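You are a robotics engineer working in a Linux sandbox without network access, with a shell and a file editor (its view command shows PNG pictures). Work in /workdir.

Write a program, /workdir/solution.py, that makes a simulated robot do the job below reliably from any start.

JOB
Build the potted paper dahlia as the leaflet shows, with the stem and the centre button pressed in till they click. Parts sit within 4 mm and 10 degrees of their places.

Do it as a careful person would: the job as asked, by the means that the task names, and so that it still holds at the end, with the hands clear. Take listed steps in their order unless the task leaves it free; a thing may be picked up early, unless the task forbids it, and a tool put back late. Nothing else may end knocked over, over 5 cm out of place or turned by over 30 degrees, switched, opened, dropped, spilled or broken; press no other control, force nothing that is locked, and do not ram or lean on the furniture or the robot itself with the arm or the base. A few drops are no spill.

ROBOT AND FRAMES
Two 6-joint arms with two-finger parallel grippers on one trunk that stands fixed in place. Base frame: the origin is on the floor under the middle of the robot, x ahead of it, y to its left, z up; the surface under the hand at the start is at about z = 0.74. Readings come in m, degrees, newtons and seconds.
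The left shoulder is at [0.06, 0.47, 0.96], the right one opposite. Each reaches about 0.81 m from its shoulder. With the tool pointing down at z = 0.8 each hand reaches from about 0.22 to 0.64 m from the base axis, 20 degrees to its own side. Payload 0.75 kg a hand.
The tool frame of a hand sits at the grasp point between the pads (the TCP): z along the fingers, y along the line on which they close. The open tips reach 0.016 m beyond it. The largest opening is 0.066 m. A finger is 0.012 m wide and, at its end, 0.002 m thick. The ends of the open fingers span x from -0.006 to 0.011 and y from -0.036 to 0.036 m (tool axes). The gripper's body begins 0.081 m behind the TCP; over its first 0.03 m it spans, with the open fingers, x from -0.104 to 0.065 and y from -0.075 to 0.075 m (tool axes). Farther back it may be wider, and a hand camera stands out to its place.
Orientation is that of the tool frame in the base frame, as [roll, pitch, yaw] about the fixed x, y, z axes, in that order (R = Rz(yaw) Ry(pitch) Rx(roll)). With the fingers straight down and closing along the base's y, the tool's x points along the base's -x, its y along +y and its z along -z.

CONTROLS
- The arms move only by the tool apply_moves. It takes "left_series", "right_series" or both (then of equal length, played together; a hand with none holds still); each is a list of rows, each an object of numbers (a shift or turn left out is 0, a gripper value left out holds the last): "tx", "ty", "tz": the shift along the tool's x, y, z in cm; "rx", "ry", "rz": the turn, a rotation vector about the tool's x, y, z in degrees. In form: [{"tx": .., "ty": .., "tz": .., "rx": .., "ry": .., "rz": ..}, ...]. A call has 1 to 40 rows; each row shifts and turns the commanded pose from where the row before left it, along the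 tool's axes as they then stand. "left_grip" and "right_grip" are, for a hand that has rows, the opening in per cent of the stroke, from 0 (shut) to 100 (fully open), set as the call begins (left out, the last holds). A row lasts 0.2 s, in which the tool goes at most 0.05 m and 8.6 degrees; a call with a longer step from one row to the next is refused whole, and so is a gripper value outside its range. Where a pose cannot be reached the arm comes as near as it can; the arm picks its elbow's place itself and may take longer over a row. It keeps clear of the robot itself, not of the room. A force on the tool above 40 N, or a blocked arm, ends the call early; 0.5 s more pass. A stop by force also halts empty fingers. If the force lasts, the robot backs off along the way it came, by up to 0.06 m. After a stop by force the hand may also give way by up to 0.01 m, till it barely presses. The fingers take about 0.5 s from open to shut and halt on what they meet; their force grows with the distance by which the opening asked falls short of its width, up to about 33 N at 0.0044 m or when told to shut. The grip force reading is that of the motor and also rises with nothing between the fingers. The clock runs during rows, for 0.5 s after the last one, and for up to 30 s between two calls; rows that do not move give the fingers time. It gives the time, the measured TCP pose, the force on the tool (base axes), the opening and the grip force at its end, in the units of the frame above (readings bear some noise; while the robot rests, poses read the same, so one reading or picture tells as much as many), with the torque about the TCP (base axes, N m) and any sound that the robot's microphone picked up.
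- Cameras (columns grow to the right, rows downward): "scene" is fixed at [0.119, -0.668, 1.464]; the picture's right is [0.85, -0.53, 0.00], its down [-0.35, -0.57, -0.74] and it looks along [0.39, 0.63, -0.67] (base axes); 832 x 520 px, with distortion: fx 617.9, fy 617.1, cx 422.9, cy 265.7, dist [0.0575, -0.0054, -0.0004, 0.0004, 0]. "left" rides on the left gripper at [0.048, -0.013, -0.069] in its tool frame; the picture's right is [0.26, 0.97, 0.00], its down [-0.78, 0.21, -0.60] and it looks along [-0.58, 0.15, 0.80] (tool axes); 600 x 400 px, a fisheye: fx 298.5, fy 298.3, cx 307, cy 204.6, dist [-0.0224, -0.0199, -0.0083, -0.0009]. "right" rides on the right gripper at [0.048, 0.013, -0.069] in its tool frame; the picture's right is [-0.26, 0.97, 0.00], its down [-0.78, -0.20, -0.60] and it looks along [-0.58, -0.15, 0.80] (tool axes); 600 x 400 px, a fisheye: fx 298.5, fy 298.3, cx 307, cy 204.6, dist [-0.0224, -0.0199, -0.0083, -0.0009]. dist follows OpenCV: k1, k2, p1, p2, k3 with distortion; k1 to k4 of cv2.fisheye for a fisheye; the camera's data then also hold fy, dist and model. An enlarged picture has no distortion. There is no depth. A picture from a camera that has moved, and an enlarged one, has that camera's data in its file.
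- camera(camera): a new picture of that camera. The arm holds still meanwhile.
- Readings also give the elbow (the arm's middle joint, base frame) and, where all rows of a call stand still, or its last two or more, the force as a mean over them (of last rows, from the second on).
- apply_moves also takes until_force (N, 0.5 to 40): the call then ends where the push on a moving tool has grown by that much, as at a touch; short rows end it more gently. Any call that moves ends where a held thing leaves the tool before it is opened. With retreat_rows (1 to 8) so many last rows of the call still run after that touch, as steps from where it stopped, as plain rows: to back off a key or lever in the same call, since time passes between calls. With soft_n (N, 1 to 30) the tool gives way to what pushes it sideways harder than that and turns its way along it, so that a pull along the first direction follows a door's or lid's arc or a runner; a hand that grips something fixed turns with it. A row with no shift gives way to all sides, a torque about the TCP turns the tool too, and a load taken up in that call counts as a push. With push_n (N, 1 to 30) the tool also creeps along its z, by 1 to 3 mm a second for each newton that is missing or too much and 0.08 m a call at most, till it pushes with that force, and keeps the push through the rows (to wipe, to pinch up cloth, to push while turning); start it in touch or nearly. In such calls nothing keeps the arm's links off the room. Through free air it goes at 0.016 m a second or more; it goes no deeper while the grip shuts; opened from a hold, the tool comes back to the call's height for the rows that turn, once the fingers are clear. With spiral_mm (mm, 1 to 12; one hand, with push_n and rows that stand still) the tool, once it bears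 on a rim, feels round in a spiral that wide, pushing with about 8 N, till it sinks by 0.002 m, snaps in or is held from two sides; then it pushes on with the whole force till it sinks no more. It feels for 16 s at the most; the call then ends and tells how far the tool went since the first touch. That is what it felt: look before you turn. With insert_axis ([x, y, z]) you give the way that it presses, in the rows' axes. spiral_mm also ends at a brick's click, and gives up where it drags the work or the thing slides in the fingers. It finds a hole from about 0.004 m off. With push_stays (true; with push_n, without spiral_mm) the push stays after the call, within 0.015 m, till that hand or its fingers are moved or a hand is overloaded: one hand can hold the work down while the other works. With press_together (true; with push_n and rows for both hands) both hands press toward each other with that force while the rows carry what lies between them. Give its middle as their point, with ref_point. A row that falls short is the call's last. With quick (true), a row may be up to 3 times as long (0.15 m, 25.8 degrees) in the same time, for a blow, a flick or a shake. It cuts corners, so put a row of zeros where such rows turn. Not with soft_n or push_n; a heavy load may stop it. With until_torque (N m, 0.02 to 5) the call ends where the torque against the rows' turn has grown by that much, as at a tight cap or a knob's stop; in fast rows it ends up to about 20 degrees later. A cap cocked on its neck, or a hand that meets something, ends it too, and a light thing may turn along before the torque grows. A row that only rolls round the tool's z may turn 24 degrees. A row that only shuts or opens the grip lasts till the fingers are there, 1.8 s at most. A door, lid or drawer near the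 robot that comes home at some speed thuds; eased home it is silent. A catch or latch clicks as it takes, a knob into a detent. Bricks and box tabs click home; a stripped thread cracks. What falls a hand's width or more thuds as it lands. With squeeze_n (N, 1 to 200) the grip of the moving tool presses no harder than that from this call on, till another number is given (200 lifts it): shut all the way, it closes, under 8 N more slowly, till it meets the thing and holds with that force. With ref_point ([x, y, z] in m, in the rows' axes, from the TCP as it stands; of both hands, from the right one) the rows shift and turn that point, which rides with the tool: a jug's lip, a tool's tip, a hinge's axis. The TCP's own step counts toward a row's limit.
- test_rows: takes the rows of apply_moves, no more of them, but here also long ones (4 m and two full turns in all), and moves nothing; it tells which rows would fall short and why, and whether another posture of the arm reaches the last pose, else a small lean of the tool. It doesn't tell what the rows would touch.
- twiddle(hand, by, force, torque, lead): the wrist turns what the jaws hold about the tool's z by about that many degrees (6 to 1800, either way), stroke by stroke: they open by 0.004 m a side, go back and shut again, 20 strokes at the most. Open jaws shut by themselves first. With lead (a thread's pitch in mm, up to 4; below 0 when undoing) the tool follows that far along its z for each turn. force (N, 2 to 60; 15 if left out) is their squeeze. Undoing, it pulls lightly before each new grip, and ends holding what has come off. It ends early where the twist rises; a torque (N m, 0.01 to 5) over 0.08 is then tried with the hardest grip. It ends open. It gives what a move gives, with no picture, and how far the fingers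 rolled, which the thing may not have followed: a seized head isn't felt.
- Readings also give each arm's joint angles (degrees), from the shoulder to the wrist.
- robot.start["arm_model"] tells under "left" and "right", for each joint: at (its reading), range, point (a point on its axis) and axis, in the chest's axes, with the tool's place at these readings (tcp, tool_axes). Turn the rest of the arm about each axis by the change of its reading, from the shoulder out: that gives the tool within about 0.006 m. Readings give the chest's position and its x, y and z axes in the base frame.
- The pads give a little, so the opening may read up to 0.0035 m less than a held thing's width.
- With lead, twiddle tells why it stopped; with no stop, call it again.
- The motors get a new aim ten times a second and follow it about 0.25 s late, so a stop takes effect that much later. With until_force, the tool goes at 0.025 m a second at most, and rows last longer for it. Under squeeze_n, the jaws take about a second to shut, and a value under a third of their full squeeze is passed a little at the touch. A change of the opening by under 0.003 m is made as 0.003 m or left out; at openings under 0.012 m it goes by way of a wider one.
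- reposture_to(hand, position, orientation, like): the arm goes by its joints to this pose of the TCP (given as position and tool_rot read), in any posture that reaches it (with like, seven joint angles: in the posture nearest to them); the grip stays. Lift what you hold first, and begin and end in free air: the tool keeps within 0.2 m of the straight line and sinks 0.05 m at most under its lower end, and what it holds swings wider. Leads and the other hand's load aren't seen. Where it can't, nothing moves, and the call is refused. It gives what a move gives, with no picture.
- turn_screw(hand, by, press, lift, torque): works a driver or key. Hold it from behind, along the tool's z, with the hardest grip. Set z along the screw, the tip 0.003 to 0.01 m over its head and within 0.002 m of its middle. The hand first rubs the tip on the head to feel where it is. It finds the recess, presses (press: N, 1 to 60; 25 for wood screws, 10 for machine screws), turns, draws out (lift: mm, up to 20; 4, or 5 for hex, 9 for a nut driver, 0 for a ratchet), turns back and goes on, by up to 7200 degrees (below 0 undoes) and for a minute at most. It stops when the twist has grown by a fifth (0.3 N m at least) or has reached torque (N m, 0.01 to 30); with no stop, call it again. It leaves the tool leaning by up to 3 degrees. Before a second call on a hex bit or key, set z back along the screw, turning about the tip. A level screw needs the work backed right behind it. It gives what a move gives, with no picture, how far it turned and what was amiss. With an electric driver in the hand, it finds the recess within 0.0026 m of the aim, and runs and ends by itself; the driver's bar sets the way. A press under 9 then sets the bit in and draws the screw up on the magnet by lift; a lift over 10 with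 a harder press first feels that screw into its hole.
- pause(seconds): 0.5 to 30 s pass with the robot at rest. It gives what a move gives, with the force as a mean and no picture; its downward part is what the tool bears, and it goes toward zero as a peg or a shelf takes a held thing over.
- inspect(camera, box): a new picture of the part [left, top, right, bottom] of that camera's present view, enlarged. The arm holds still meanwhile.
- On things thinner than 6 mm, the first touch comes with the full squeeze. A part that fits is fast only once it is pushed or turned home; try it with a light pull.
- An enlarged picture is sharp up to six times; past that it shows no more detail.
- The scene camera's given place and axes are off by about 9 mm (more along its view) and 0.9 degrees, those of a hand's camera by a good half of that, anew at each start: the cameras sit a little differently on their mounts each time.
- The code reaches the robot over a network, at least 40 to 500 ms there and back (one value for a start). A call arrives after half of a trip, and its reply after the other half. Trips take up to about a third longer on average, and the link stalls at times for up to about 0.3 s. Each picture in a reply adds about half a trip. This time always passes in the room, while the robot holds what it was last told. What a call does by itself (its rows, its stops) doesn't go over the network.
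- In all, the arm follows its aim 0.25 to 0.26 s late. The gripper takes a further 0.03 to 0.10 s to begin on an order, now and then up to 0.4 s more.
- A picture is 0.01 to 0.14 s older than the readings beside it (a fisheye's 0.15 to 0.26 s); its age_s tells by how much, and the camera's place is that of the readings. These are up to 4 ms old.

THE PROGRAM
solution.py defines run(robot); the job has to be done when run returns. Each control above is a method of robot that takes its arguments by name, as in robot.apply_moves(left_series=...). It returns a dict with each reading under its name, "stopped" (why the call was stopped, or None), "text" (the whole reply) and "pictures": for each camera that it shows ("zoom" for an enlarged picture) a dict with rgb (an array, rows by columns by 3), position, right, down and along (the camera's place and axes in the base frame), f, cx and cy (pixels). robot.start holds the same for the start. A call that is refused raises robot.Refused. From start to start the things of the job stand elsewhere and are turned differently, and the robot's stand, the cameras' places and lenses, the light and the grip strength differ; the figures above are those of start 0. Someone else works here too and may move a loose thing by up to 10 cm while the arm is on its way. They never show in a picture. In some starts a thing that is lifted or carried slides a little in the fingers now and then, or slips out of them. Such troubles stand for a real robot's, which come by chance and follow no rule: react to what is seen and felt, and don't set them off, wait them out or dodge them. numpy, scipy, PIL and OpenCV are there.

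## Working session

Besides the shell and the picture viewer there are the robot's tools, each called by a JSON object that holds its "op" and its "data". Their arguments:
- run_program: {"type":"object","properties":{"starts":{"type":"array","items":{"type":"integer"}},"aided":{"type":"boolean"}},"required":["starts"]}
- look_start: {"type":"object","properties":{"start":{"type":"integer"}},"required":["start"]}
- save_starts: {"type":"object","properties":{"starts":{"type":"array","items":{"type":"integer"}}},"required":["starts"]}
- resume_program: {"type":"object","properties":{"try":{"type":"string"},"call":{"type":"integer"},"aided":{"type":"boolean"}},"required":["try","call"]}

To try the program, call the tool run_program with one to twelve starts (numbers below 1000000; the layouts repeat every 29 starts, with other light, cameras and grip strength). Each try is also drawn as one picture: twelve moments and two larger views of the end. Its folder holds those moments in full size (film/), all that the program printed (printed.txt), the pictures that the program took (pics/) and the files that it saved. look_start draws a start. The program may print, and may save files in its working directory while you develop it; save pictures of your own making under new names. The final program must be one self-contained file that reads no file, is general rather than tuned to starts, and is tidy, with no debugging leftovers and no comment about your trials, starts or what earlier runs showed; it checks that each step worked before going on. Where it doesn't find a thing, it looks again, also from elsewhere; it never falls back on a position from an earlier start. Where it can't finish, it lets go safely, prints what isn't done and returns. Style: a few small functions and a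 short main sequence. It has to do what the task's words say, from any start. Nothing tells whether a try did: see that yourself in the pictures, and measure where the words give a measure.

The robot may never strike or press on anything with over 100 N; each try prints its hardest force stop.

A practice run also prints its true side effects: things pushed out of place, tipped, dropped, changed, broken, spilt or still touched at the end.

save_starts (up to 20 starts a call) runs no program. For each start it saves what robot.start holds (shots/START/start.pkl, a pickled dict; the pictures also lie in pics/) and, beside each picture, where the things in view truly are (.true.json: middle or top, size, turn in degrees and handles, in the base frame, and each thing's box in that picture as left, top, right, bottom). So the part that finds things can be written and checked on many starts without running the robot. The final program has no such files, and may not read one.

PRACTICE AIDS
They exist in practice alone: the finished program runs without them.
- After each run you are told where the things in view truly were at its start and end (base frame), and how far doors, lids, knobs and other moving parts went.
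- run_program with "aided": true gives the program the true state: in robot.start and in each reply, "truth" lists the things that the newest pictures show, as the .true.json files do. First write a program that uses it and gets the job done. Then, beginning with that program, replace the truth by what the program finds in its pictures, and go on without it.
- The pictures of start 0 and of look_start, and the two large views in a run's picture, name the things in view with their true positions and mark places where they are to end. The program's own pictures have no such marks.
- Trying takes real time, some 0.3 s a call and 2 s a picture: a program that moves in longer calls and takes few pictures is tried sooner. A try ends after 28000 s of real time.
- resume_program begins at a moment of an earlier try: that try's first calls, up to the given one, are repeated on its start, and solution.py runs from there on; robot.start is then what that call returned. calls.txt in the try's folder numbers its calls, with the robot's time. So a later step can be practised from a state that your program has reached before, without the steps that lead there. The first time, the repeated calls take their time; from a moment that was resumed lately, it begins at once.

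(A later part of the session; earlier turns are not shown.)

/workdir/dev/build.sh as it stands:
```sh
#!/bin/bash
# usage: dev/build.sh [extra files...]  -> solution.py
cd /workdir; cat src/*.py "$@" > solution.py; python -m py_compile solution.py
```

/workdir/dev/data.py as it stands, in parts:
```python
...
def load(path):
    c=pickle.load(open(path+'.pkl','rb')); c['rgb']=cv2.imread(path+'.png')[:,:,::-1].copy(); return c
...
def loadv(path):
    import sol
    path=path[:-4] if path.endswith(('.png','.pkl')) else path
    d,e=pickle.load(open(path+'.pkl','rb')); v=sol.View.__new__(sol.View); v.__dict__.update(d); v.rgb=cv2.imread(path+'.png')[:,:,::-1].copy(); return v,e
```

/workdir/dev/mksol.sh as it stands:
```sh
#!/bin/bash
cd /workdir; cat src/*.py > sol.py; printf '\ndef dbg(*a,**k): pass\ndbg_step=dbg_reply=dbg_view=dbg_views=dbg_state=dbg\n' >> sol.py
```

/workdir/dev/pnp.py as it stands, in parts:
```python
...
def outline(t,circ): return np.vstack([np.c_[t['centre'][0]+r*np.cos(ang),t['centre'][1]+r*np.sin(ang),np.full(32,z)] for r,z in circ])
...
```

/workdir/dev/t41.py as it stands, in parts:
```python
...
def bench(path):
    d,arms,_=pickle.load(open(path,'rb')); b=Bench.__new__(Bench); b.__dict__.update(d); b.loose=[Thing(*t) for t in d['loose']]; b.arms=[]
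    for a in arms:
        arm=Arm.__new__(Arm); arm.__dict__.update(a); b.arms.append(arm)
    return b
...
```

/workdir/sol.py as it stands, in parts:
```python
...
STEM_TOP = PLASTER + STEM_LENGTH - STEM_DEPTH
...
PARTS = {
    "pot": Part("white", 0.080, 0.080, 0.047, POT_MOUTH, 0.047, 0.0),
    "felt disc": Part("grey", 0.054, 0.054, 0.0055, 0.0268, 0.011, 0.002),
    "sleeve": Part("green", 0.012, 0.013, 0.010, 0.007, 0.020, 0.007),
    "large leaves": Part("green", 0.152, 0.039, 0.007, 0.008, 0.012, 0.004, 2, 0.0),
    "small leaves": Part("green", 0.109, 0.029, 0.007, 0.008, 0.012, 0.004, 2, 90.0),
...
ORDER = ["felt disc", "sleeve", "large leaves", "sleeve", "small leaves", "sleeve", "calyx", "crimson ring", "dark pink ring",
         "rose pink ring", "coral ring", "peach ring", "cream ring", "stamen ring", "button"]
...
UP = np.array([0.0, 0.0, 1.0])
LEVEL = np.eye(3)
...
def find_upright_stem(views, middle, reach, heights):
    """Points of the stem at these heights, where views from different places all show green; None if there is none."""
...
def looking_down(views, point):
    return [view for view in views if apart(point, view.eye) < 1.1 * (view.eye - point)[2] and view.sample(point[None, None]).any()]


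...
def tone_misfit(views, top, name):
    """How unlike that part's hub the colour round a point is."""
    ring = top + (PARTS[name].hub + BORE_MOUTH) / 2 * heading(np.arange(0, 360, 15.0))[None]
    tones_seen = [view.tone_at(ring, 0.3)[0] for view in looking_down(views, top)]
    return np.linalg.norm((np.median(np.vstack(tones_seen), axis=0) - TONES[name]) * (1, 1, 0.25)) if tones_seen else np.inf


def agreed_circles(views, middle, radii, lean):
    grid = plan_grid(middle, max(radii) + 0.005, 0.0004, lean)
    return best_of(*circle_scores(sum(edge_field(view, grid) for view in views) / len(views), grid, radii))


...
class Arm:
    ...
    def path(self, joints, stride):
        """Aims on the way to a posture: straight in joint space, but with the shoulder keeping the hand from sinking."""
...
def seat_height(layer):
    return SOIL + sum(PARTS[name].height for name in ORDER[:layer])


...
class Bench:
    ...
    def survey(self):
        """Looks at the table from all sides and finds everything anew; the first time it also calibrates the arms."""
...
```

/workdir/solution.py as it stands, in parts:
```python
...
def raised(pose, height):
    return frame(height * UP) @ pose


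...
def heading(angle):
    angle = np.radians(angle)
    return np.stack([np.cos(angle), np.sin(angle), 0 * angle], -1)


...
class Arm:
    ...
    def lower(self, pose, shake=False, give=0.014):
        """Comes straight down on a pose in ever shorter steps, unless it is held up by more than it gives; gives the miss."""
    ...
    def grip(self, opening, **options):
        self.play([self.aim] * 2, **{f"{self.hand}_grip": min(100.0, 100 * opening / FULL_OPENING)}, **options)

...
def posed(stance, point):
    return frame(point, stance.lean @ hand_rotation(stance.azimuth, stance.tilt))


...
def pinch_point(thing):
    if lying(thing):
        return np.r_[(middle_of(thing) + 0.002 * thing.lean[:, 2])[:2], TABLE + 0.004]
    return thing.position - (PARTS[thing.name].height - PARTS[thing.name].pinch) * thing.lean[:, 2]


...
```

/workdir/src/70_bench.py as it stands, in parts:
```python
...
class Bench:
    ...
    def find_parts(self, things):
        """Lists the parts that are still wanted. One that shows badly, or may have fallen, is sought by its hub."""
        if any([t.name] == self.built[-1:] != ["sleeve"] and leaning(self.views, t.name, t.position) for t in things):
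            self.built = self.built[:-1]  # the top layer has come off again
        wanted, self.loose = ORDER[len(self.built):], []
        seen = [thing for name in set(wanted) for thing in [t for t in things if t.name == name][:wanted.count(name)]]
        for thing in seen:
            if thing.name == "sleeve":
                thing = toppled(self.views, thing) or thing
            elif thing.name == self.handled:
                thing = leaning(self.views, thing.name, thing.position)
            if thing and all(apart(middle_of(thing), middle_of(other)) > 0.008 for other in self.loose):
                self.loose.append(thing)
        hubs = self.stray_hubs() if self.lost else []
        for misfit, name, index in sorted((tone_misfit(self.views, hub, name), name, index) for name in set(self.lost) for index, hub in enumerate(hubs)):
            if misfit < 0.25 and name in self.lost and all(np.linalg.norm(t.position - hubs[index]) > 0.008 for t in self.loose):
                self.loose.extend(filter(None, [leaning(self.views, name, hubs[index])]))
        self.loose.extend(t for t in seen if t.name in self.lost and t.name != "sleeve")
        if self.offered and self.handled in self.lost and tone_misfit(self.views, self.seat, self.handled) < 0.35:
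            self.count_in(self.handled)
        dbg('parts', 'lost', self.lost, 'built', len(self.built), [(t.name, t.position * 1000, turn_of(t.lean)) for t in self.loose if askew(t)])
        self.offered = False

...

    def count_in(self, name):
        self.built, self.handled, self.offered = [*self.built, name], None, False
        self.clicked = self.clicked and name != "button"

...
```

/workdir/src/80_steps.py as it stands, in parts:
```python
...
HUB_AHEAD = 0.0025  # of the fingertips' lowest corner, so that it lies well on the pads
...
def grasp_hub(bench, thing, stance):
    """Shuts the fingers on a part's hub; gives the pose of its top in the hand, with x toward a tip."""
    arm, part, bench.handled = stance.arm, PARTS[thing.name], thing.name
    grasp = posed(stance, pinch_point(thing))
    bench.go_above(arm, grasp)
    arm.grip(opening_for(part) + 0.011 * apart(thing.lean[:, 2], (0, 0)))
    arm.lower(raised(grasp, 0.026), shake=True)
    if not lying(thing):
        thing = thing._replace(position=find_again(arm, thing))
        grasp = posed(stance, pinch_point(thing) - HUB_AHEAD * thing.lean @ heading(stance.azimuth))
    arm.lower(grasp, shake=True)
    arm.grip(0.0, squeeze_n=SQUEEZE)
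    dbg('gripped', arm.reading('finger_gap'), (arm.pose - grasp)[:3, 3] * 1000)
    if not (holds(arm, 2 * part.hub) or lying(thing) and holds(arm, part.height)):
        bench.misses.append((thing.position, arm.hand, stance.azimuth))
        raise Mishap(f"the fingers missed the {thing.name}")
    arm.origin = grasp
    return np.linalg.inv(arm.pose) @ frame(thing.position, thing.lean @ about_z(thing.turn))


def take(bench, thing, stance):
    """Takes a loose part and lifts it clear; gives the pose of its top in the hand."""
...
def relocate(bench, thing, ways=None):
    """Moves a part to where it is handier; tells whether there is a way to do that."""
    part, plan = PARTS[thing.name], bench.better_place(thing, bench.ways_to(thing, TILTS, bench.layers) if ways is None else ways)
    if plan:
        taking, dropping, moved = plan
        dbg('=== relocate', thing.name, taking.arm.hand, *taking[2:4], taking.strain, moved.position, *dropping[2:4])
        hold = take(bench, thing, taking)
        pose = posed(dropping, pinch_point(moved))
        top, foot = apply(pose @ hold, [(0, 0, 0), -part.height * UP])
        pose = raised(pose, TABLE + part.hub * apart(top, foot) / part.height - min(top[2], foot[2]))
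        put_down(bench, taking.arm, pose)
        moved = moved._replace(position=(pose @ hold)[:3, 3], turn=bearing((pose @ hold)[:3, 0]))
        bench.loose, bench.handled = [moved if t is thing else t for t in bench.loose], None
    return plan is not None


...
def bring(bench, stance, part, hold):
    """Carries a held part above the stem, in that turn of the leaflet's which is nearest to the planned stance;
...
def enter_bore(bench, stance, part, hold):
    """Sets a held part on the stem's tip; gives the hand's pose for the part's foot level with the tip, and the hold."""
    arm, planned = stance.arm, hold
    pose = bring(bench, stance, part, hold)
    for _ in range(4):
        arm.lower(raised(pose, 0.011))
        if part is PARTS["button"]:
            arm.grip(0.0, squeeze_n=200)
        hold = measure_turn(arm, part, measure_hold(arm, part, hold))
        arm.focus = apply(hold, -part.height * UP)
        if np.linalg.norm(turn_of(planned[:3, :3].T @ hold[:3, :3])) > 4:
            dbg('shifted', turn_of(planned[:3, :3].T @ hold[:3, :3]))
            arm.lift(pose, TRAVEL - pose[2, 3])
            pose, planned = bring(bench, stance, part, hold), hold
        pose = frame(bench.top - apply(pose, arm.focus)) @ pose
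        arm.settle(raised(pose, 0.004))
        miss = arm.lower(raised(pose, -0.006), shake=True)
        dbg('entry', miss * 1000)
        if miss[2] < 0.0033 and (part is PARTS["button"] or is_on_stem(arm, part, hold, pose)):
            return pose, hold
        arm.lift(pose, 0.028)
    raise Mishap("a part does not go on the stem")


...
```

```bash
cd /workdir && cat src/30_find.py src/35_fine.py src/50_calibrate.py
```

```text
# ---------------------------------------------------------------- finding things on the table

Sighting = namedtuple("Sighting", "name position turn view whole")
Thing = namedtuple("Thing", "name position turn votes lean", defaults=(0, LEVEL))
PLAN_STEP = 0.001


def colour_masks(tone):
    """Where each colour of the kit is, from tones relative to the table's."""
    red, yellow, light = tone[..., 0], tone[..., 1], tone[..., 2]
    warm, rich = red - 0.8 * yellow, red + yellow
    return {
        "wood": (abs(warm) < 0.1) & (rich > -0.22) & (rich < 0.6) & (light > -1.0),
        "green": (red < -0.15) & (yellow > -0.1) & (warm < -0.2) & (light > -2.8),
        "yellow": (red > -0.15) & (yellow > 0.45) & (light > -1.1),
        "pink": (red > 0.15) & (yellow < -0.17) & (warm > 0.33),
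        "coral": (warm > 0.15) & (yellow > -0.25) & (light > -1.0),
        "brown": (warm > 0.08) & (rich > 0.04) & (light < -0.2),
        "grey": (warm > 0.02) & (warm < 0.3) & (rich < 0.08) & (light < -0.35) & (light > -1.6),
        "white": (rich < -0.2) & (light > -0.25),
    }


def outlines(mask, seam):
    """The outer outlines of a mask's blobs, after closing its seams."""
    mask = cv2.morphologyEx(mask.astype(np.uint8), cv2.MORPH_CLOSE, cv2.getStructuringElement(cv2.MORPH_ELLIPSE, (seam, seam)))
    return [c for c in cv2.findContours(mask, cv2.RETR_LIST, cv2.CHAIN_APPROX_NONE)[0] if cv2.contourArea(c, True) < -80]


def surroundings(outline, mask):
    """The share of a band round an outline that lies in the mask."""
    left, top, width, height = cv2.boundingRect(outline)
    if min(left, top) < 8 or max(left + width, top + height) > len(mask) - 8:
        return 0.0
    band = np.zeros((height + 16, width + 16), np.uint8)
    for thickness, value in ((13, 1), (7, 0), (-1, 0)):
        cv2.drawContours(band, [outline], 0, value, thickness, offset=(8 - left, 8 - top))
    return mask[top - 8:top + height + 8, left - 8:left + width + 8][band > 0].mean()


def coloured_things(view, grid, masks):
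    """Parts that stand out by their colour, told apart by their size."""
    for colour in masks.keys() & {part.colour for part in PARTS.values()}:
        for outline in outlines(masks[colour], 7 if colour == "green" else 3):
            moments = cv2.moments(outline)
            spot = grid[0, 0] + np.array([moments["m10"], moments["m01"], 0]) / moments["m00"] * PLAN_STEP
            width, length = np.sort(cv2.minAreaRect(outline)[1]) * PLAN_STEP
            slant = apart(spot, view.eye) / (view.eye[2] - spot[2])
            fits = []
            for name, part in PARTS.items():
                scale = (view.eye[2] - TABLE - part.rim) / (view.eye[2] - spot[2])
                stretch = 1.5 * part.rim * slant if part.length < 0.06 else 0.0
                misfit = max(abs(length * scale - part.length - stretch) / (0.1 * part.length + 0.005),
                             abs(width * scale - part.width) / (0.1 * part.width + 0.005))
                if part.colour == colour and misfit < 1 and moments["m00"] * PLAN_STEP ** 2 > 0.45 * length * width:
                    fits.append((misfit, name, view.eye + (spot - view.eye) * scale))
            if fits and slant < 1.3:
                _, name, position = min(fits)
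                clear = surroundings(outline, ~masks["white"] if name == "pot" else masks["wood"])
                axis = 0.5 * bearing((moments["mu20"] - moments["mu02"], 2 * moments["mu11"]))
                if clear > 0.7:
                    yield Sighting(name, position, axis, view, clear > 0.93)


def pale_rings(view, grid, tone, masks):
    """The peach and cream rings are nearly the table's colour, so they are found by their bright hubs."""
    radius = apart(plan_grid(np.zeros(3), 0.046, PLAN_STEP), 0)
    bore, hub, foot = (((radius >= low) & (radius < high)).astype(np.float32) for low, high in ((0, 0.003), (0.005, 0.0075), (0.009, 0.012)))
    light, half = np.ascontiguousarray(tone[..., 2]), len(radius) // 2
    bore, hub, foot = (cv2.filter2D(light, -1, band[half - 12:half + 13, half - 12:half + 13] / band.sum()) for band in (bore, hub, foot))
    score = np.minimum(0.5 * (hub - bore), hub - foot + 0.02)
    peaks = (score > 0.05) & (score == cv2.dilate(score, np.ones((21, 21)))) & (hub > -0.5)
    for row, column in np.argwhere(peaks[half:-half, half:-half]):
        window = np.s_[row:row + len(radius), column:column + len(radius)]
        petals, table = (radius > 0.012) & (radius < 0.019), (radius > 0.038) & (radius < 0.046) & masks["wood"][window]
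        foreign = (masks["green"] | masks["yellow"])[window][radius < 0.019].any() or np.percentile(light[window][petals], 10) < -1.0
        if table.sum() > 1500 and not foreign:
            red, yellow, _ = np.median(tone[window][petals], axis=0) - np.median(tone[window][table], axis=0)
            warm, rich = red - 0.8 * yellow, red + yellow
            name = "peach ring" if 0.045 < warm < 0.19 and rich > -0.05 else "cream ring" if abs(warm) < 0.04 and rich < -0.03 else None
            if name:
                yield Sighting(name, grid[row + half, column + half], 0.0, view, False)


def sightings(view):
    """The parts that a picture shows on the table."""
    grid = plan_grid(np.r_[view.eye[:2], TABLE + 0.01], min(0.45, 1.5 * (view.eye[2] - TABLE)), PLAN_STEP)
    tone = view.tone_at(grid)
    masks = colour_masks(tone)
    return [*coloured_things(view, grid, masks), *pale_rings(view, grid, tone, masks)]


def gather(seen):
    """The things that sightings agree on, best seen first; their positions are the middles of their tops."""
    seen, things = sorted(seen, key=lambda s: not s.whole), []
    while seen:
        groups = [[s for s in seen if s.name == seed.name and apart(s.position, seed.position) < 0.011] for seed in seen]
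        group = max(groups, key=lambda g: sum(1 + s.whole for s in g))
        best = [s for s in group if s.whole == group[0].whole]
        part, top = PARTS[group[0].name], np.r_[np.median([s.position[:2] for s in best], axis=0), TABLE + PARTS[group[0].name].height]
        turns = np.array([petal_turn(s.view, np.r_[s.position[:2], top[2]], part) if part.tips > 2 else s.turn for s in best])
        mean_turn = np.degrees(np.angle(np.exp(1j * np.radians(part.tips * turns)).sum())) / max(part.tips, 1)
        things.append(Thing(group[0].name, top, mean_turn, sum(1 + s.whole for s in group)))
        seen = [s for s in seen if apart(s.position, top) > 0.5 * part.width + 0.006]
    return things


def votes_for(colour, views, grid):
    """How many of the views show that colour at each point of the grid."""
    return sum(colour_masks(view.tone_at(grid, 0.3))[colour].astype(np.float32) for view in views)


def table_outline(views):
    """The outline of the table's free top."""
    grid = plan_grid(np.array([0.45, 0.05, TABLE]), 0.5, 0.004)
    seeing = sum(view.sample(grid).any(axis=-1).astype(int) for view in views)
    outline = max(outlines(votes_for("wood", views, grid) >= np.maximum(0.5 * seeing, 2), 3), key=cv2.contourArea)
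    return grid[outline[..., 1], outline[..., 0], :2].astype(np.float32)


def find_upright_stem(views, middle, reach, heights):
    """Points of the stem at these heights, where views from different places all show green; None if there is none."""
    grid = plan_grid(np.r_[middle[:2], 0], reach, 0.002)
    votes = np.array([votes_for("green", views, grid + height * UP) for height in heights])
    score = cv2.GaussianBlur(np.min([cv2.dilate(v, np.ones((3, 3))) for v in votes], axis=0), (0, 0), 1.5)
    near = apart(grid, grid.reshape(-1, 3)[score.argmax()]) < 0.011
    weights = [np.maximum(v[near] - 0.6 * v[near].max(), 0) for v in votes]
    if score.max() < 1.7:
        return None
    return np.array([w @ grid[near] / w.sum() + height * UP for w, height in zip(weights, heights)])


def leaflet_columns(views):
    """The leaning leaflet as upright columns (x, y, radius, top), from the line where wood turns to white."""
    grid = plan_grid(np.array([0.65, 0.05, TABLE]), 0.42, 0.006)
    white, wood = votes_for("white", views, grid), votes_for("wood", views, grid)
    slope = np.stack(np.gradient((white - wood) / (white + wood + 1))[::-1], -1).reshape(-1, 2)
    points, edges = grid.reshape(-1, 3), []
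    for angle in range(-48, 49, 3):
        rise = np.maximum(slope @ heading(angle)[:2], 0) ** 2
        lines = (points @ heading(angle) / 0.01 + 100).astype(int)
        on = lines == np.bincount(lines, rise).argmax()
        edges.append((rise[on].sum(), angle, rise[on] @ points[on] / (rise[on].sum() + 1e-9)))
    _, angle, middle = max(edges)
    return np.array([[*(middle + (back + 0.012) * heading(angle) + along * heading(angle + 90))[:2], 0.014, TABLE + 1.73 * (back + 0.012)]
                     for back in np.arange(0, 0.15, 0.02) for along in np.arange(-0.24, 0.25, 0.02)])


# ---------------------------------------------------------------- close looks

def edge_field(view, grid, signed=False):
    """Edges as complex numbers, faint and strong ones nearly alike: the way that green darkens, or else the doubled angle across them."""
    logs = cv2.GaussianBlur(np.log(view.sample(grid) + 8.0), (0, 0), 1.5 if signed else 1.2)
    slope = cv2.Sobel(logs, -1, 1, 0, scale=1 / 8) + 1j * cv2.Sobel(logs, -1, 0, 1, scale=1 / 8)
    if signed:
        strength = abs(slope[..., 1]) + 1e-9
        return -slope[..., 1] / strength * np.minimum(np.log1p(strength / 0.01), 1.5)
    field = (slope ** 2).sum(axis=-1)
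    strength = np.sqrt(abs(field)) + 1e-9
    return field / strength ** 2 * np.log1p(strength / 0.015)


def circle_scores(field, grid, radii, order=2):
    """How well concentric circles show in a field of edges round each inner point of its grid, and those points."""
    step = np.linalg.norm(grid[0, 1] - grid[0, 0])
    offsets = plan_grid(np.zeros(3), max(radii) + 4 * step, step)
    ring = sum(np.exp(-0.5 * ((apart(offsets, 0) - radius) / (1.3 * step)) ** 2) / radius for radius in radii)
    kernel = ring / ring.sum() * np.exp(1j * order * np.arctan2(offsets[..., 1], offsets[..., 0]))
    score = sum(cv2.matchTemplate(part(field).astype(np.float32), part(kernel).astype(np.float32), cv2.TM_CCORR) for part in (np.real, np.imag))
    inner = slice(len(offsets) // 2, -(len(offsets) // 2))
    return score, grid[inner, inner]


def best_of(scores, points):
    return points.reshape(-1, 3)[scores.argmax()], scores.max()


def find_circles(view, middle, reach, radii, through=(), bright=False, lean=LEVEL):
    """The centre of concentric circles near a point, in its plane, and how well they show.
    With through, only what is seen through bore openings at these points counts; with bright, only a bright disc."""
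    step = 0.0001 if reach + max(radii) < 0.026 else 0.0002
    grid = plan_grid(middle, reach + max(radii) + 5 * step, step, lean)
    field = edge_field(view, grid, bright)
    for opening in through:
        field *= apart(view.eye + (grid - view.eye) * (opening - view.eye)[2] / (middle - view.eye)[2], opening) < BORE - 0.0004
    return best_of(*circle_scores(field, grid, radii, 1 if bright else 2))


def hub_circles(part):
    return (part.hub,) if part is PARTS["button"] else (BORE, BORE_MOUTH, part.hub)


def find_hub(view, part, guess, reach, depth, lean=LEVEL):
    """The middle of a hub's top, whose distance is told by its apparent size, and how well it shows."""
    rises = np.arange(-depth, depth + 1e-6, 0.001)
    fits = [find_circles(view, guess + (view.eye - guess) * rise / (view.eye - guess)[2], reach, hub_circles(part), lean=lean) for rise in rises]
    scores = np.array([score for _, score in fits])
    weights = np.maximum(scores - 0.93 * scores.max(), 1e-9)
    return weights @ np.array([middle for middle, _ in fits]) / weights.sum(), scores.max()


def petal_turn(view, top, part, facing=0.0, spread=180.0):
    """The bearing of a petal's tip, from the slant of the petals' flanks within a spread of bearings."""
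    bearings = facing + np.arange(-spread, spread, 1.0)
    radii = np.linspace(0.37, 0.53, 20)[:, None, None] * (part.length + 0.003)
    points = top + (part.rim - part.height) * UP + radii * heading(bearings)
    warm = view.tone_at(points) @ (1, -0.8, 0)
    own = np.median(warm[0])
    near = cv2.dilate(cv2.erode((abs(warm - own) < 0.07 + 0.1 * abs(own)).astype(np.uint8), np.ones((3, 3))), np.ones((5, 7)))
    slant = (edge_field(view, points).imag * near)[2:].sum(axis=0)
    return np.degrees(np.angle(-1j * slant @ np.exp(1j * np.radians(part.tips * bearings)))) / part.tips


def leaf_turn(view, top, part, guess):
    """The bearing of a pair of leaves near a guess, at which their flanks have green inside and none outside."""
    shares, bearings = np.linspace(0.3, 0.49, 20), guess + np.arange(-90, 270, 0.5)
    points = top + (part.rim - part.height) * UP + shares[:, None, None] * part.length * heading(bearings)
    green = cv2.GaussianBlur(colour_masks(view.tone_at(points))["green"].astype(np.float32), (15, 1), 3)
    flanks = np.round(240 * (0.512 - shares)).astype(int)
    score = sum(np.roll(rise, flank) - np.roll(rise, -flank) for rise, flank in zip(np.gradient(green, axis=1), flanks))
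    return bearings[120 + (score[120:240] + score[480:600]).argmax()]


def sepal_turn(view, top, part):
    """The bearing of a sepal, from the bright midribs, since the calyx's outline is lost against the leaves."""
    bearings = np.arange(360.0)
    light = view.tone_at(top - 0.008 * UP + np.linspace(0.0115, 0.021, 20)[:, None, None] * heading(bearings))[..., 2]
    ribs = np.clip(light - np.maximum(np.roll(light, 3, axis=1), np.roll(light, -3, axis=1)), 0, 0.06).sum(axis=0)
    return bearings[(np.exp(-0.5 * (wrap(bearings[:, None] - bearings, 360 / part.tips) / 2) ** 2) @ ribs).argmax()]


def turned_by(view, top, part, guess):
    """How far a part below the hand is turned from a guess."""
    if part.tips == 2:
        return wrap(leaf_turn(view, top, part, guess) - guess, 180)
    top = find_circles(view, top, 0.003, (part.hub,))[0]
    found = sepal_turn(view, top, part) if part.colour == "green" else petal_turn(view, top, part, bearing(view.hand[:3, 2]), 60)
    return wrap(found - guess, 360 / part.tips)


def trace_stem(view, low, high, reach):
    """The ends of a stretch of the stem, sought beside a line, with its apparent width and how well it shows."""
    step, along = 0.0001, np.linspace(0, 1, 60)[:, None]
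    across = unit(np.cross(high - low, low - view.eye))
    offsets = np.arange(-reach - 0.006, reach + 0.006, step)
    tone = tones(cv2.GaussianBlur(view.sample((low + along * (high - low))[:, None] + offsets[:, None] * across), (0, 0), 1.0))
    columns, leans = np.arange(len(offsets)), np.arange(-80, 81)
    sheared = np.clip(columns + np.round(leans[:, None, None] * (along - 0.5)).astype(int), 0, len(offsets) - 1)
    green, slope = (image[np.arange(len(along))[:, None], sheared].mean(axis=1)
                    for image in (np.clip(-tone[..., 0] / 0.15, 0, 1), np.clip(np.gradient(tone[..., 2], axis=1), -0.25, 0.25)))
    band = cv2.blur(green, (71, 1)) - cv2.blur(green, (121, 1))
    lean, column = np.unravel_index(band.argmax(), band.shape)
    edges = []
    for side in (-1, 1):
        near = (abs(columns - column - side * STEM_RADIUS / step) < 9) * (abs(leans - leans[lean]) < 12)[:, None]
        row, edge = np.unravel_index((side * slope * near).argmax(), near.shape)
        edges.append(offsets[edge] + np.array([-0.5, 0.5]) * leans[row] * step)
    return np.array([low, high]) + np.mean(edges, axis=0)[:, None] * across, np.mean(edges[1] - edges[0]), band.max() / 0.41


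# ---------------------------------------------------------------- self-calibration

# likely errors of the joints' zeros, the arm's foot (shift, turn) and the camera's mount (shift, turn)
ERROR_SPREAD = np.repeat([1.0, 3.0, 0.008, 0.5, 0.004, 0.5], 3)
FINGERTIPS = np.array([[0.008, -0.0335, 0.016], [0.008, 0.0335, 0.016]])


def set_errors(arm, errors):
    errors = errors * ERROR_SPREAD
    foot = frame(shoulder(arm.hand))
    arm.offsets = errors[:6]
    arm.base = foot @ frame(errors[6:9], turn(errors[9:12])) @ np.linalg.inv(foot)
    arm.mount = frame(errors[12:15], turn(errors[15:18]))


def match_readings(arm):
    """Finds the camera's given place on the hand, and the small shift by which the hand's readings are off from its pictures."""
    hands, cameras = np.array([(pose, View(picture).pose) for pose, picture in arm.shots]).swapaxes(0, 1)
    terms = np.vstack([*(np.c_[hand[:3, :3], -np.eye(3)] for hand in hands), 0.3 * np.eye(6)[3:]])
    place, arm.bias = np.linalg.lstsq(terms, np.r_[(cameras - hands)[:, :3, 3].ravel(), 0, 0, 0], rcond=None)[0].reshape(2, 3)
    arm.camera = frame(place, Rotation.from_matrix((np.linalg.inv(hands) @ cameras)[1:, :3, :3]).mean().as_matrix())
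    dbg('readings', place * 1000, arm.bias * 1000)


def calibrate(arms, shots):
    """Adjusts the arms' errors until the pictures agree on where the parts lie."""
    for arm in arms:
        match_readings(arm)
    seen = [(index, s) for index, (arm, picture) in enumerate(shots) for s in sightings(arm.view_of(picture)) if s.whole and s.name != "sleeve"]
    names = sorted({s.name for _, s in seen})
    places = np.array([np.median([s.position for _, s in seen if s.name == name], axis=0) for name in names])
    seen = [(index, s) for index, s in seen if apart(s.position, places[names.index(s.name)]) < 0.08]
    which_shot, which_place = np.array([(index, names.index(s.name)) for index, s in seen]).T
    rays = np.array([unit(s.position - s.view.eye) @ s.view.pose[:3, :3] for _, s in seen])
    postures = [(arm, arm.joints_in(picture)) for arm, picture in shots]
    tip_rays = [fingertip_rays(arm, [picture for owner, picture in shots if owner is arm]) for arm in arms]
    count = len(arms) * len(ERROR_SPREAD)

    def misfits(x):
        for arm, errors in zip(arms, np.split(x[:count], len(arms))):
            set_errors(arm, errors)
        poses = np.array([arm.camera_at(joints) for arm, joints in postures])[which_shot]
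        points = places + np.pad(x[count:].reshape(-1, 2), ((0, 0), (0, 1))) * 0.01
        parts = np.einsum("ni,nij->nj", unit(points[which_place] - poses[:, :3, 3]), poses[:, :3, :3]) - rays
        tips = [unit(apply(np.linalg.inv(arm.mount @ arm.camera), FINGERTIPS)) - tip for arm, tip in zip(arms, tip_rays)]
        return 300 * np.vstack([parts, *tips])

    x = np.zeros(count + 2 * len(names))
    for scale in (10.0, 3.0, 1.2, 1.2):
        weights = 1 / np.hypot(1, np.linalg.norm(misfits(x), axis=1, keepdims=True) / scale)
        x = least_squares(lambda y: np.r_[(misfits(y) * weights).ravel(), 0.6 * y[:count]], x, max_nfev=4).x
    dbg('calibration', np.median(np.linalg.norm(misfits(x), axis=1)))


def fingertip_rays(arm, pictures):
    """Rays, in the camera's axes, to the upper corners of the open fingers, which alone stay dark in all pictures."""
    view = View(pictures[0], arm.camera)
    brightest = np.max([p["rgb"][..., 1] / np.percentile(p["rgb"][..., 1], 90) for p in pictures], axis=0).astype(np.float32)
    rays = []
    for tip in FINGERTIPS:
        middle = view.project(tip)
        outward = unit(view.project(tip + (0.001, -0.001 * np.sign(tip[1]) * 0.6, 0.001)) - middle)
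        pixels = plan_grid(np.r_[middle, 0], 45, 0.25)[..., :2].astype(np.float32)
        patch = cv2.remap(brightest, pixels[..., 0], pixels[..., 1], cv2.INTER_CUBIC)
        finger = max(outlines(patch < 0.55, 3), key=cv2.contourArea)[:, 0]
        corner = finger[np.argsort(finger @ outward)[-5:]]
        rays.append(view.ray(pixels[corner[:, 1], corner[:, 0]].mean(axis=0)) @ arm.camera[:3, :3])
    return np.array(rays)
```

```bash
cd /workdir && cat dev/t31.py dev/data.py dev/dbg.py dev/e19.py dev/e22.py dev/resume.py dev/ed.py; ls runs | tail -40; ls runs/042_start117 runs/042_start117/v | head -40
```

```text
# offline: find_parts + better_place on a saved survey.  usage: RUN:surveyindex:built:handled
import sys,time; sys.path.insert(0,'/workdir/dev'); from data import *
import sol; from sol import *
sol.dbg=lambda *a:print('   ',*[('%.2f'%x if isinstance(x,(float,np.floating)) else x) for x in a]) if a[0]!='side' else None
np.set_printoptions(precision=0,suppress=True,linewidth=200)
for arg in sys.argv[1:]:
    d,k,built,handled=arg.split(':'); k=int(k); built=int(built); print(arg); t0=time.time()
    fs=sorted(glob.glob(f'runs/{d}/v/*survey.pkl')); k%=len(fs)//18
    class R: start=pickle.load(open('shots/0/start.pkl','rb'))
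    b=Bench.__new__(Bench); b.arms=[Arm(R,h) for h in SIDE]
    first=[loadv(p)[0] for p in fs[:18]]; b.views=[loadv(p)[0] for p in fs[18*k:18*k+18]]
    b.leaflet,b.table=leaflet_columns(first),table_outline(first)
    b.holder=np.r_[find_upright_stem(first,np.array([0.5,0.05]),0.4,TABLE+np.array([.07,.12,.17,.21]))[1,:2],TABLE]
    l=[l for l in open(f'runs/{d}/out.txt') if ' survey [' in l][k]; b.pot=np.array([float(x) for x in l.split('[')[1].split(']')[0].split()])
    b.misses=[]; b.planted=built>=0; b.built=ORDER[:max(built,0)]; b.handled=[n for n in PARTS if n.startswith(handled)][0]; b.offered=False; b.clicked=True; b.turn=90
    things=[t for t in gather([s for v in b.views for s in sightings(v)]) if t.votes>2]
    if b.planted: b.pot=np.r_[find_upright_stem(b.views,b.pot,0.16,[max(b.stack,STEM_TOP-0.06)+0.004,STEM_TOP-0.004])[1,:2],PLASTER]
    else: b.pot=[t.position for t in things if t.name=='pot'][0]
    sts=sorted(glob.glob(f'runs/{d}/state_{max(built,1)}.pkl'))
    if sts: b.turn=pickle.load(open(sts[0],'rb'))[0]['turn']
    b.find_parts(things); print('    pot',b.pot*1000,'%.0fs'%(time.time()-t0))
    for t in [t for t in b.loose if askew(t) or under_deck(t)]:
        for u,w in [(u,b.ways_to(u,TILTS,b.layers)) for u in (both_ends(t) if lying(t) else [t])]+([(t,b.ways_to_shift(t))] if lying(t) else []):
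            t0=time.time(); p=b.better_place(u,w)
            print('    plan',u.name,len(w),b.way_out(u,b.layers)*1000,p and (p[0].arm.hand,round(p[0].strain,1),round(p[0].azimuth),p[0].tilt,'>',round(p[1].strain,1),round(p[1].azimuth),p[1].tilt,p[2].position*1000),'%.0fs'%(time.time()-t0))
import sys,json,pickle,glob
sys.path.insert(0,'/workdir')
import cv2,numpy as np
def load(path):
    c=pickle.load(open(path+'.pkl','rb')); c['rgb']=cv2.imread(path+'.png')[:,:,::-1].copy(); return c
def truth(s):
    d={}
    for cam in ('scene','left','right'):
        for t in json.load(open(f'/workdir/shots/{s}/pics/000_{cam}.true.json'))['things']: d[(t['name'],tuple(t['centre']))]=t
    return list(d.values())
def grid(ims,w,scale=1):
    ims=[np.clip(i,0,255).astype(np.uint8) for i in ims]; ims=[i if i.ndim==3 else np.dstack([i]*3) for i in ims]
    while len(ims)%w: ims.append(ims[0]*0)
    g=np.vstack([np.hstack(ims[i:i+w]) for i in range(0,len(ims),w)])
    if scale!=1: g=cv2.resize(g,None,fx=scale,fy=scale,interpolation=cv2.INTER_AREA if scale<1 else cv2.INTER_CUBIC)
    cv2.imwrite('/workdir/view/a.png',g[:,:,::-1])
NAME={'weighted clay pot':'pot','felt soil disc':'felt disc','stem sleeve':'sleeve','large leaf pair':'large leaves','small leaf pair':'small leaves','star calyx':'calyx','crimson petal ring':'crimson ring','dark pink petal ring':'dark pink ring','rose pink petal ring':'rose pink ring','coral petal ring':'coral ring','peach petal ring':'peach ring','cream petal ring':'cream ring','stamen ring':'stamen ring','flower stem':'stem'}
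def survey(run,s,N=9):
    import sol
    class R: start=pickle.load(open(f'/workdir/shots/{s}/start.pkl','rb'))
    arms=[sol.Arm(R,h) for h in sol.SIDE]; shots=[]
    for a in arms:
        for n in range(N):
            c=load(f'/workdir/runs/{run}_start{s}/{a.hand}_{n}'); shots.append((a,c))
    return arms,shots
def plot(series,w=640,h=150,label=''):
    im=np.full((h,w,3),255,np.uint8); lo=min(np.min(s) for s in series); hi=max(np.max(s) for s in series)+1e-9
    Y=lambda v:(h-8-(np.asarray(v)-lo)/(hi-lo)*(h-16)).astype(int)
    if lo<0<hi: cv2.line(im,(0,int(Y(0))),(w,int(Y(0))),(200,200,200))
    for s,c in zip(series,[(0,0,200),(220,0,0),(0,150,0),(200,150,0)]):
        p=np.c_[np.linspace(4,w-4,len(s)).astype(int),Y(s)].astype(np.int32); cv2.polylines(im,[p],False,c,1,cv2.LINE_AA)
        for q in p: cv2.circle(im,tuple(map(int,q)),1,c,-1)
    cv2.putText(im,'%s %.2f..%.2f'%(label,lo,hi),(4,12),0,0.4,(0,0,0)); im[-1]=0; im[:,-1]=0; return im
def loadv(path):
    import sol
    path=path[:-4] if path.endswith(('.png','.pkl')) else path
    d,e=pickle.load(open(path+'.pkl','rb')); v=sol.View.__new__(sol.View); v.__dict__.update(d); v.rgb=cv2.imread(path+'.png')[:,:,::-1].copy(); return v,e


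import pickle, os, time
from PIL import Image
np.set_printoptions(precision=2, suppress=True, linewidth=200)
COUNT = [0]
def dbg(*o):
    with open('out.txt', 'a') as f: print('%.0f' % Arm.reply['time'], *[('%.4g' % x if isinstance(x, (float, np.floating)) else x) for x in o], file=f)
def dbg_step(arm, pose):
    with open('steps.txt', 'a') as f: print('%.1f' % arm.reply['time'], arm.hand[0], '%.1f' % (pose[2, 3] * 1000), arm.miss(pose) * 1000, turn_of(arm.pose[:3,:3] @ pose[:3,:3].T), arm.reading('ft_force'), arm.reading('finger_gap'), file=f)
def dbg_reply(arm):
    if arm.reply['stopped'] or arm.reply.get('heard'): dbg('REPLY', arm.reply['stopped'], arm.reply.get('heard'))
def dbg_view(label, view, quiet=False, **extra):
    COUNT[0] += 1; name = '%03d_%s' % (COUNT[0], label); os.makedirs('v', exist_ok=True)
    Image.fromarray(view.rgb).save('v/' + name + '.png', compress_level=1)
    pickle.dump(({k: v for k, v in view.__dict__.items() if k != 'rgb'}, extra), open('v/' + name + '.pkl', 'wb'))
    if not quiet: dbg(name, *[x for k, v in extra.items() if k not in ('ends', 'top', 'foot', 'guess', 'hole', 'found') for x in (k, v)])
def dbg_views(label, views):
    for v in views: dbg_view(label, v, True)
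def dbg_state(bench, label):
    d = {k: v for k, v in bench.__dict__.items() if k not in ('arms', 'views')}; d['loose'] = [tuple(t) for t in d['loose']]
    arms = [{k: v for k, v in a.__dict__.items() if k not in ('robot', 'shots')} for a in bench.arms]
    pickle.dump((d, arms, Arm.reply['time']), open('state_%s.pkl' % label, 'wb'))


TRUTH = [None]
NAME={'weighted clay pot':'pot','felt soil disc':'felt disc','stem sleeve':'sleeve','large leaf pair':'large leaves','small leaf pair':'small leaves','star calyx':'calyx','crimson petal ring':'crimson ring','dark pink petal ring':'dark pink ring','rose pink petal ring':'rose pink ring','coral petal ring':'coral ring','peach petal ring':'peach ring','cream petal ring':'cream ring','stamen ring':'stamen ring','flower stem':'stem'}
class Proxy:
    def __init__(self, robot): self._r = robot
    def __getattr__(self, k):
        f = getattr(self._r, k)
        if k in ('start', 'Refused'): return f
        def g(*a, **kw):
            r = f(*a, **kw)
            if k in ('camera', 'inspect'): TRUTH[0] = r.get('truth')
            return r
        return g
def true_near(point):
    t = TRUTH[0]
    if not t or point is None: return ''
    t = t['things'] if isinstance(t, dict) else t
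    t = [x for x in t if NAME.get(x['name']) not in ('pot', 'stem', None)]
    if not t: return ''
    x = min(t, key=lambda x: np.linalg.norm(np.array(x['centre']) + (0, 0, 0.004) - point))
    return 'TRUE %s %s yaw %s tilt %s' % (NAME[x['name']].split()[0], np.round(np.array(x['centre']) * 1000).astype(int), x.get('yaw'), x.get('tilt'))
_dbg_view = dbg_view
def dbg_view(label, view, quiet=False, **extra):
    if TRUTH[0] and not quiet:
        if label in ('hover', 'hold', 'petals', 'seated', 'in'): extra['T'] = true_near(extra.get('top'))
        os.makedirs('v', exist_ok=True); pickle.dump(TRUTH[0], open('v/%03d.truth' % (COUNT[0] + 1), 'wb'))
    _dbg_view(label, view, quiet, **extra)
_run = run
def run(robot): _run(Proxy(robot))
MISHAPS = 7

# inject drops during the swing toward the stem
MISHAPS = 9
RNG = [None]; DROPS = {}
_swing = Arm.swing
BENCH = [None]
_init = Bench.__init__
def init(self, robot):
    _init(self, robot); BENCH[0] = self
    RNG[0] = np.random.default_rng(int(abs(robot.start['left_position'][0]) * 1e4))
    for layer in [RNG[0].choice([1, 3, 5]), *RNG[0].choice([2, 4, 6, 7, 8, 9, 10, 11, 12, 13], 3, replace=False)]: DROPS[int(layer)] = RNG[0].uniform(0.3, 0.9)
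    dbg('DROPS', DROPS)
Bench.__init__ = init
def swing(self, pose):
    b = BENCH[0]
    if b is not None and self.origin is not None and b.offered and len(b.built) in DROPS:
        share = DROPS.pop(len(b.built)); aims = list(self.path(self.reach(pose) - SAG, 0.02)); n = max(1, int(share * len(aims)) - 1)
        self.play(aims[:n]); self.origin = None
        dbg('INJECT', b.handled, self.pose[:3, 3] * 1000, 'from pot %.0f' % (apart(self.pose[:3, 3], b.pot) * 1000))
        self.play(aims[n:n + 2] + [aims[min(n + 1, len(aims) - 1)]], **{f'{self.hand}_grip': 45.0})
        raise Mishap('of an injected drop')
    _swing(self, pose)
Arm.swing = swing


def restore(path):
    def init(self, robot):
        d, arms, _ = pickle.load(open(path, 'rb'))
        class R: start = FIRST
        self.__dict__.update(d); self.loose = [Thing(*t) for t in d['loose']]; self.views = [None]; self.arms = []
        for a in arms:
            arm = Arm.__new__(Arm); arm.__dict__.update(a); arm.robot = robot; self.arms.append(arm)
        Arm.reply = robot.start; robot.start['pictures'] = FIRST['pictures']
        survey = self.survey
        def first(): self.survey = survey
        self.survey = first
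    Bench.__init__ = init
def sub(p,*pairs):
    s=open(p).read()
    for a,b in pairs:
        assert s.count(a)==1,(p,a,s.count(a))
        s=s.replace(a,b)
    open(p,'w').write(s)
def between(p,a,b,new):
    s=open(p).read(); i=s.index(a); j=s.index(b,i) if b else len(s); open(p,'w').write(s[:i]+new+s[j:])
037_start43
037_start44
037_start46
037_start73
037_start77
038_start41
038_start46
038_start73
038_start77
039_start100
039_start101
039_start102
039_start103
039_start105
039_start106
039_start87
039_start89
039_start95
039_start96
039_start97
039_start98
040_start103
040_start95
041_start103
041_start95
042_start102
042_start106
042_start117
042_start119
042_start120
042_start121
042_start122
042_start123
042_start128
042_start133
042_start95
042_start97
043_start119
043_start120
043_start128
runs/042_start117:
calls.txt
film
film.png
out.txt
pics
printed.txt
solution.py
state_1.pkl
state_10.pkl
state_11.pkl
state_12.pkl
state_2.pkl
state_3.pkl
state_4.pkl
state_5.pkl
state_6.pkl
state_7.pkl
state_8.pkl
state_9.pkl
state_planted.pkl
state_surveyed.pkl
steps.txt
v

runs/042_start117/v:
001_survey.pkl
001_survey.png
002_survey.pkl
002_survey.png
003_survey.pkl
003_survey.png
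004_survey.pkl
004_survey.png
005_survey.pkl
005_survey.png
006_survey.pkl
006_survey.png
007_survey.pkl
007_survey.png
```

```bash
cd /workdir && dev/mksol.sh && cat > dev/t57.py <<'EOF'
# is the layer on top?  tone and geometry at the seat of the true top layer and of the next one
import sys,re; sys.path.insert(0,'/workdir/dev'); from data import *
import sol; from sol import *
np.set_printoptions(precision=2,suppress=True,linewidth=200)
for d in sorted(glob.glob('runs/03[3-9]_*')+glob.glob('runs/04[0-2]_*')):
    try: L=open(d+'/out.txt').read().split('\n')
    except: continue
    fs=sorted(glob.glob(d+'/v/*survey.pkl'))
    S=[l for l in L if ' survey [' in l]; P=[l for l in L if ' parts lost' in l]
    if len(S)!=len(P) or len(fs)!=18*len(S): continue
    seen=set()
    for k,(s,p) in enumerate(zip(S,P)):
        n=int(re.search(r'built (\d+)',p).group(1))
        if n<1 or n in seen or n>14: continue
        seen.add(n)
        views=[loadv(f)[0] for f in fs[18*k:18*k+18]]
        pot=np.array([float(x) for x in s.split('[')[1].split(']')[0].split()])
        st=find_upright_stem(views,pot,0.16,[max(seat_height(n),STEM_TOP-0.06)+0.004,STEM_TOP-0.004]) if seat_height(n)<STEM_TOP-0.03 else None
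        if st is not None: pot=st[1]
        else:
            try: pot=pickle.load(open(d+'/state_%d.pkl'%n,'rb'))[0]['pot']
            except: pass
        def score(m):
            top=np.r_[pot[:2],seat_height(m)]; part=PARTS[ORDER[m-1]]; vs=looking_down(views,top)
            if not vs: return np.nan,np.nan,np.nan,0
            return tone_misfit(views,top,ORDER[m-1]),tone_misfit(views,top,ORDER[m-2]),max(agreed_circles(vs,top+r*UP,(part.hub,),LEVEL)[1] for r in (-0.002,0,0.002)),len(vs)
        print(d[5:],k,n,'%-14s'%ORDER[n-1],'top',np.array(score(n)),'next',np.array(score(n+1)),'below',np.array(score(n-1))[2] if n>1 else '',flush=True)
EOF
timeout 560 python dev/t57.py 2>&1 | tail -70
```

```text
033_start29 1 13 cream ring     top [0.02 0.16 1.08 6.  ] next [1.24 0.06 0.49 6.  ] below 0.7663788199424744
033_start31 3 10 rose pink ring top [0.06 0.35 0.91 9.  ] next [0.35 0.07 0.37 7.  ] below 0.7066961526870728
033_start37 1 3 large leaves   top [ 0.26  0.3   1.04 13.  ] next [ 0.29  0.27  0.14 13.  ] below 0.5609261393547058
033_start41 1 9 dark pink ring top [0.06 0.33 0.85 8.  ] next [0.34 0.1  0.2  8.  ] below 0.8179728984832764
033_start42 1 10 rose pink ring top [0.07 0.36 0.67 7.  ] next [0.34 0.09 0.34 6.  ] below 0.6014466881752014
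034_start30 1 12 peach ring     top [0.06 0.16 0.86 7.  ] next [0.19 0.09 0.22 7.  ] below 0.7757470607757568
034_start43 1 9 dark pink ring top [0.14 0.44 0.58 8.  ] next [0.21 0.33 0.38 7.  ] below 0.5006700158119202
034_start44 1 4 sleeve         top [ 0.3   0.29  0.51 13.  ] next [ 0.26  0.28  0.13 13.  ] below 0.4973205626010895
034_start44 4 12 peach ring     top [0.07 0.16 0.93 4.  ] next [0.2  0.09 0.56 4.  ] below 0.6872550249099731
034_start45 2 13 cream ring     top [0.04 0.15 1.01 6.  ] next [1.24 0.1  0.64 6.  ] below 0.5507843494415283
034_start47 1 1 felt disc      top [ 0.02  0.31  1.63 14.  ] next [ 0.3   0.03  0.14 13.  ] below 
036_start58 1 13 cream ring     top [0.03 0.16 0.98 5.  ] next [1.25 0.04 0.67 4.  ] below 0.6608290672302246
036_start59 2 12 peach ring     top [0.07 0.16 0.92 7.  ] next [0.19 0.1  0.21 7.  ] below 0.9047818183898926
036_start60 1 10 rose pink ring top [0.05 0.39 0.66 9.  ] next [0.3  0.12 0.42 7.  ] below 0.6208754777908325
036_start62 1 2 sleeve         top [ 0.16  0.04  0.62 13.  ] next [ 0.2   0.15  0.06 13.  ] below 1.6466467380523682
036_start62 2 10 rose pink ring top [0.27 0.59 0.52 8.  ] next [0.18 0.32 0.31 7.  ] below 0.3533826172351837
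036_start63 1 7 calyx          top [ 0.33  0.35  0.79 11.  ] next [ 1.98  0.35  0.41 11.  ] below 0.4942381978034973
036_start65 1 4 sleeve         top [ 0.3   0.29  0.65 11.  ] next [ 0.26  0.3   0.14 11.  ] below 0.48650866746902466
036_start70 1 1 felt disc      top [ 0.03  0.34  1.72 16.  ] next [ 0.34  0.03  0.07 14.  ] below 
036_start70 2 10 rose pink ring top [0.04 0.36 0.77 8.  ] next [0.34 0.06 0.12 8.  ] below 0.6901577711105347
036_start70 3 12 peach ring     top [0.06 0.17 0.77 8.  ] next [0.2  0.1  0.43 6.  ] below 0.7462060451507568
039_start101 1 2 sleeve         top [ 0.21  0.03  0.74 13.  ] next [ 0.2   0.16  0.06 13.  ] below 1.5793495178222656
039_start95 2 2 sleeve         top [ 0.17  0.03  0.74 13.  ] next [ 0.18  0.13  0.08 13.  ] below 1.8970987796783447
039_start95 3 9 dark pink ring top [ 0.07  0.35  0.76 10.  ] next [ 0.28  0.18  0.18 10.  ] below 0.6455951929092407
039_start95 6 10 rose pink ring top [ 0.06  0.38  0.73 10.  ] next [0.32 0.09 0.2  8.  ] below 0.5935004949569702
039_start97 1 12 peach ring     top [0.07 0.19 0.75 6.  ] next [0.2  0.13 0.38 6.  ] below 0.8324823379516602
039_start97 2 13 cream ring     top [0.03 0.15 0.87 6.  ] next [1.24 0.05 0.69 5.  ] below 0.5502799153327942
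042_start117 1 13 cream ring     top [0.19 0.11 0.38 7.  ] next [1.15 0.2  0.17 7.  ] below 0.8232548832893372
```

```bash
cd /workdir && python - <<'EOF'
import sys; sys.path.insert(0,'dev'); from ed import *
sub('src/80_steps.py',
("""        grasp = posed(stance, pinch_point(thing) - HUB_AHEAD * thing.lean @ heading(stance.azimuth))
    arm.lower(grasp, shake=True)
""","""        grasp = posed(stance, pinch_point(thing) - HUB_AHEAD * thing.lean @ heading(stance.azimuth))
    if part.rim > 0.015:  # in a narrow cup of petals the fingers get deeper when they are nearly shut
        arm.lower(raised(grasp, 0.003), shake=True)
        arm.grip(2 * part.hub + 0.0015)
    arm.lower(grasp, shake=True)
"""),
("""    hold = take(bench, thing, taking)
    bench.offered = True
    pose, hold = enter_bore(bench, putting, part, hold)
""","""    pose, hold = enter_bore(bench, putting, part, take(bench, thing, taking))
"""),
("""    pose = bring(bench, stance, part, hold)
    for _ in range(4):
""","""    pose, bench.offered = bring(bench, stance, part, hold), True
    for _ in range(4):
"""))
sub('src/70_bench.py',
("""self.handled in self.lost and tone_misfit(self.views, self.seat, self.handled) < 0.35:""","""self.handled in self.lost and self.shows_on_top(self.handled):"""),
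("""    def count_in(self, name):""","""    def shows_on_top(self, name):
        \"\"\"Whether a part's hub shows where the next layer belongs, by its colour and, unless it is domed, by its outline.\"\"\"
        views = looking_down(self.views, self.seat)
        outlined = (agreed_circles(views, self.seat + rise * UP, (PARTS[name].hub,), LEVEL)[1] > 0.45 for rise in (-0.002, 0.0, 0.002))
        return tone_misfit(views, self.seat, name) < 0.35 and (name == "button" or any(outlined))

    def count_in(self, name):"""))
EOF
cat > dev/final.py <<'EOF'
# src without the debug hooks -> solution.py
import glob,re,ast,sys
text=''.join(open(f).read() for f in sorted(glob.glob('/workdir/src/*.py')))
text=''.join(l for l in text.splitlines(True) if not re.match(r'\s*dbg\w*\(',l))
text=re.sub(r'\n{4,}','\n\n\n',text)
assert 'dbg' not in text
tree=ast.parse(text)
# unused names
for f in ast.walk(tree):
    if isinstance(f,ast.FunctionDef):
        st={n.id for n in ast.walk(f) if isinstance(n,ast.Name) and isinstance(n.ctx,ast.Store)}|{a.arg for a in f.args.args}
        ld={n.id for n in ast.walk(f) if isinstance(n,ast.Name) and isinstance(n.ctx,ast.Load)}
        if st-ld-{'_'}: print('unused in',f.name,st-ld-{'_'})
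used={n.id for n in ast.walk(tree) if isinstance(n,ast.Name) and isinstance(n.ctx,ast.Load)}|{n.attr for n in ast.walk(tree) if isinstance(n,ast.Attribute) and isinstance(n.ctx,ast.Load)}
defs={f.name for f in ast.walk(tree) if isinstance(f,(ast.FunctionDef,ast.ClassDef))}|{n.id for s in tree.body if isinstance(s,ast.Assign) for n in ast.walk(s) if isinstance(n,ast.Name) and isinstance(n.ctx,ast.Store)}|{n.attr for n in ast.walk(tree) if isinstance(n,ast.Attribute) and isinstance(n.ctx,ast.Store)}
print('never used:',defs-used-{'run','__init__'})
import builtins
imported={a.asname or a.name for s in tree.body if isinstance(s,(ast.Import,ast.ImportFrom)) for a in s.names}
local={n.id for n in ast.walk(tree) if isinstance(n,ast.Name) and isinstance(n.ctx,ast.Store)}|{a.arg for a in ast.walk(tree) if isinstance(a,ast.arg)}|{h.name for h in ast.walk(tree) if isinstance(h,ast.ExceptHandler)}
print('undefined:',{n.id for n in ast.walk(tree) if isinstance(n,ast.Name)}-defs-imported-local-set(dir(builtins)),'unused imports:',imported-used)
print(len(text.splitlines()),'lines; longest',max(map(len,text.splitlines())))
open(sys.argv[1] if len(sys.argv)>1 else '/workdir/solution.py','w').write(text)
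EOF
python dev/final.py /tmp/final.py
```

```text
unused in rest {'self'}
never used: set()
undefined: set() unused imports: set()
1683 lines; longest 154
```

```bash
cd /workdir && dev/build.sh dev/dbg.py dev/e19.py
```

```text
(no output)
```

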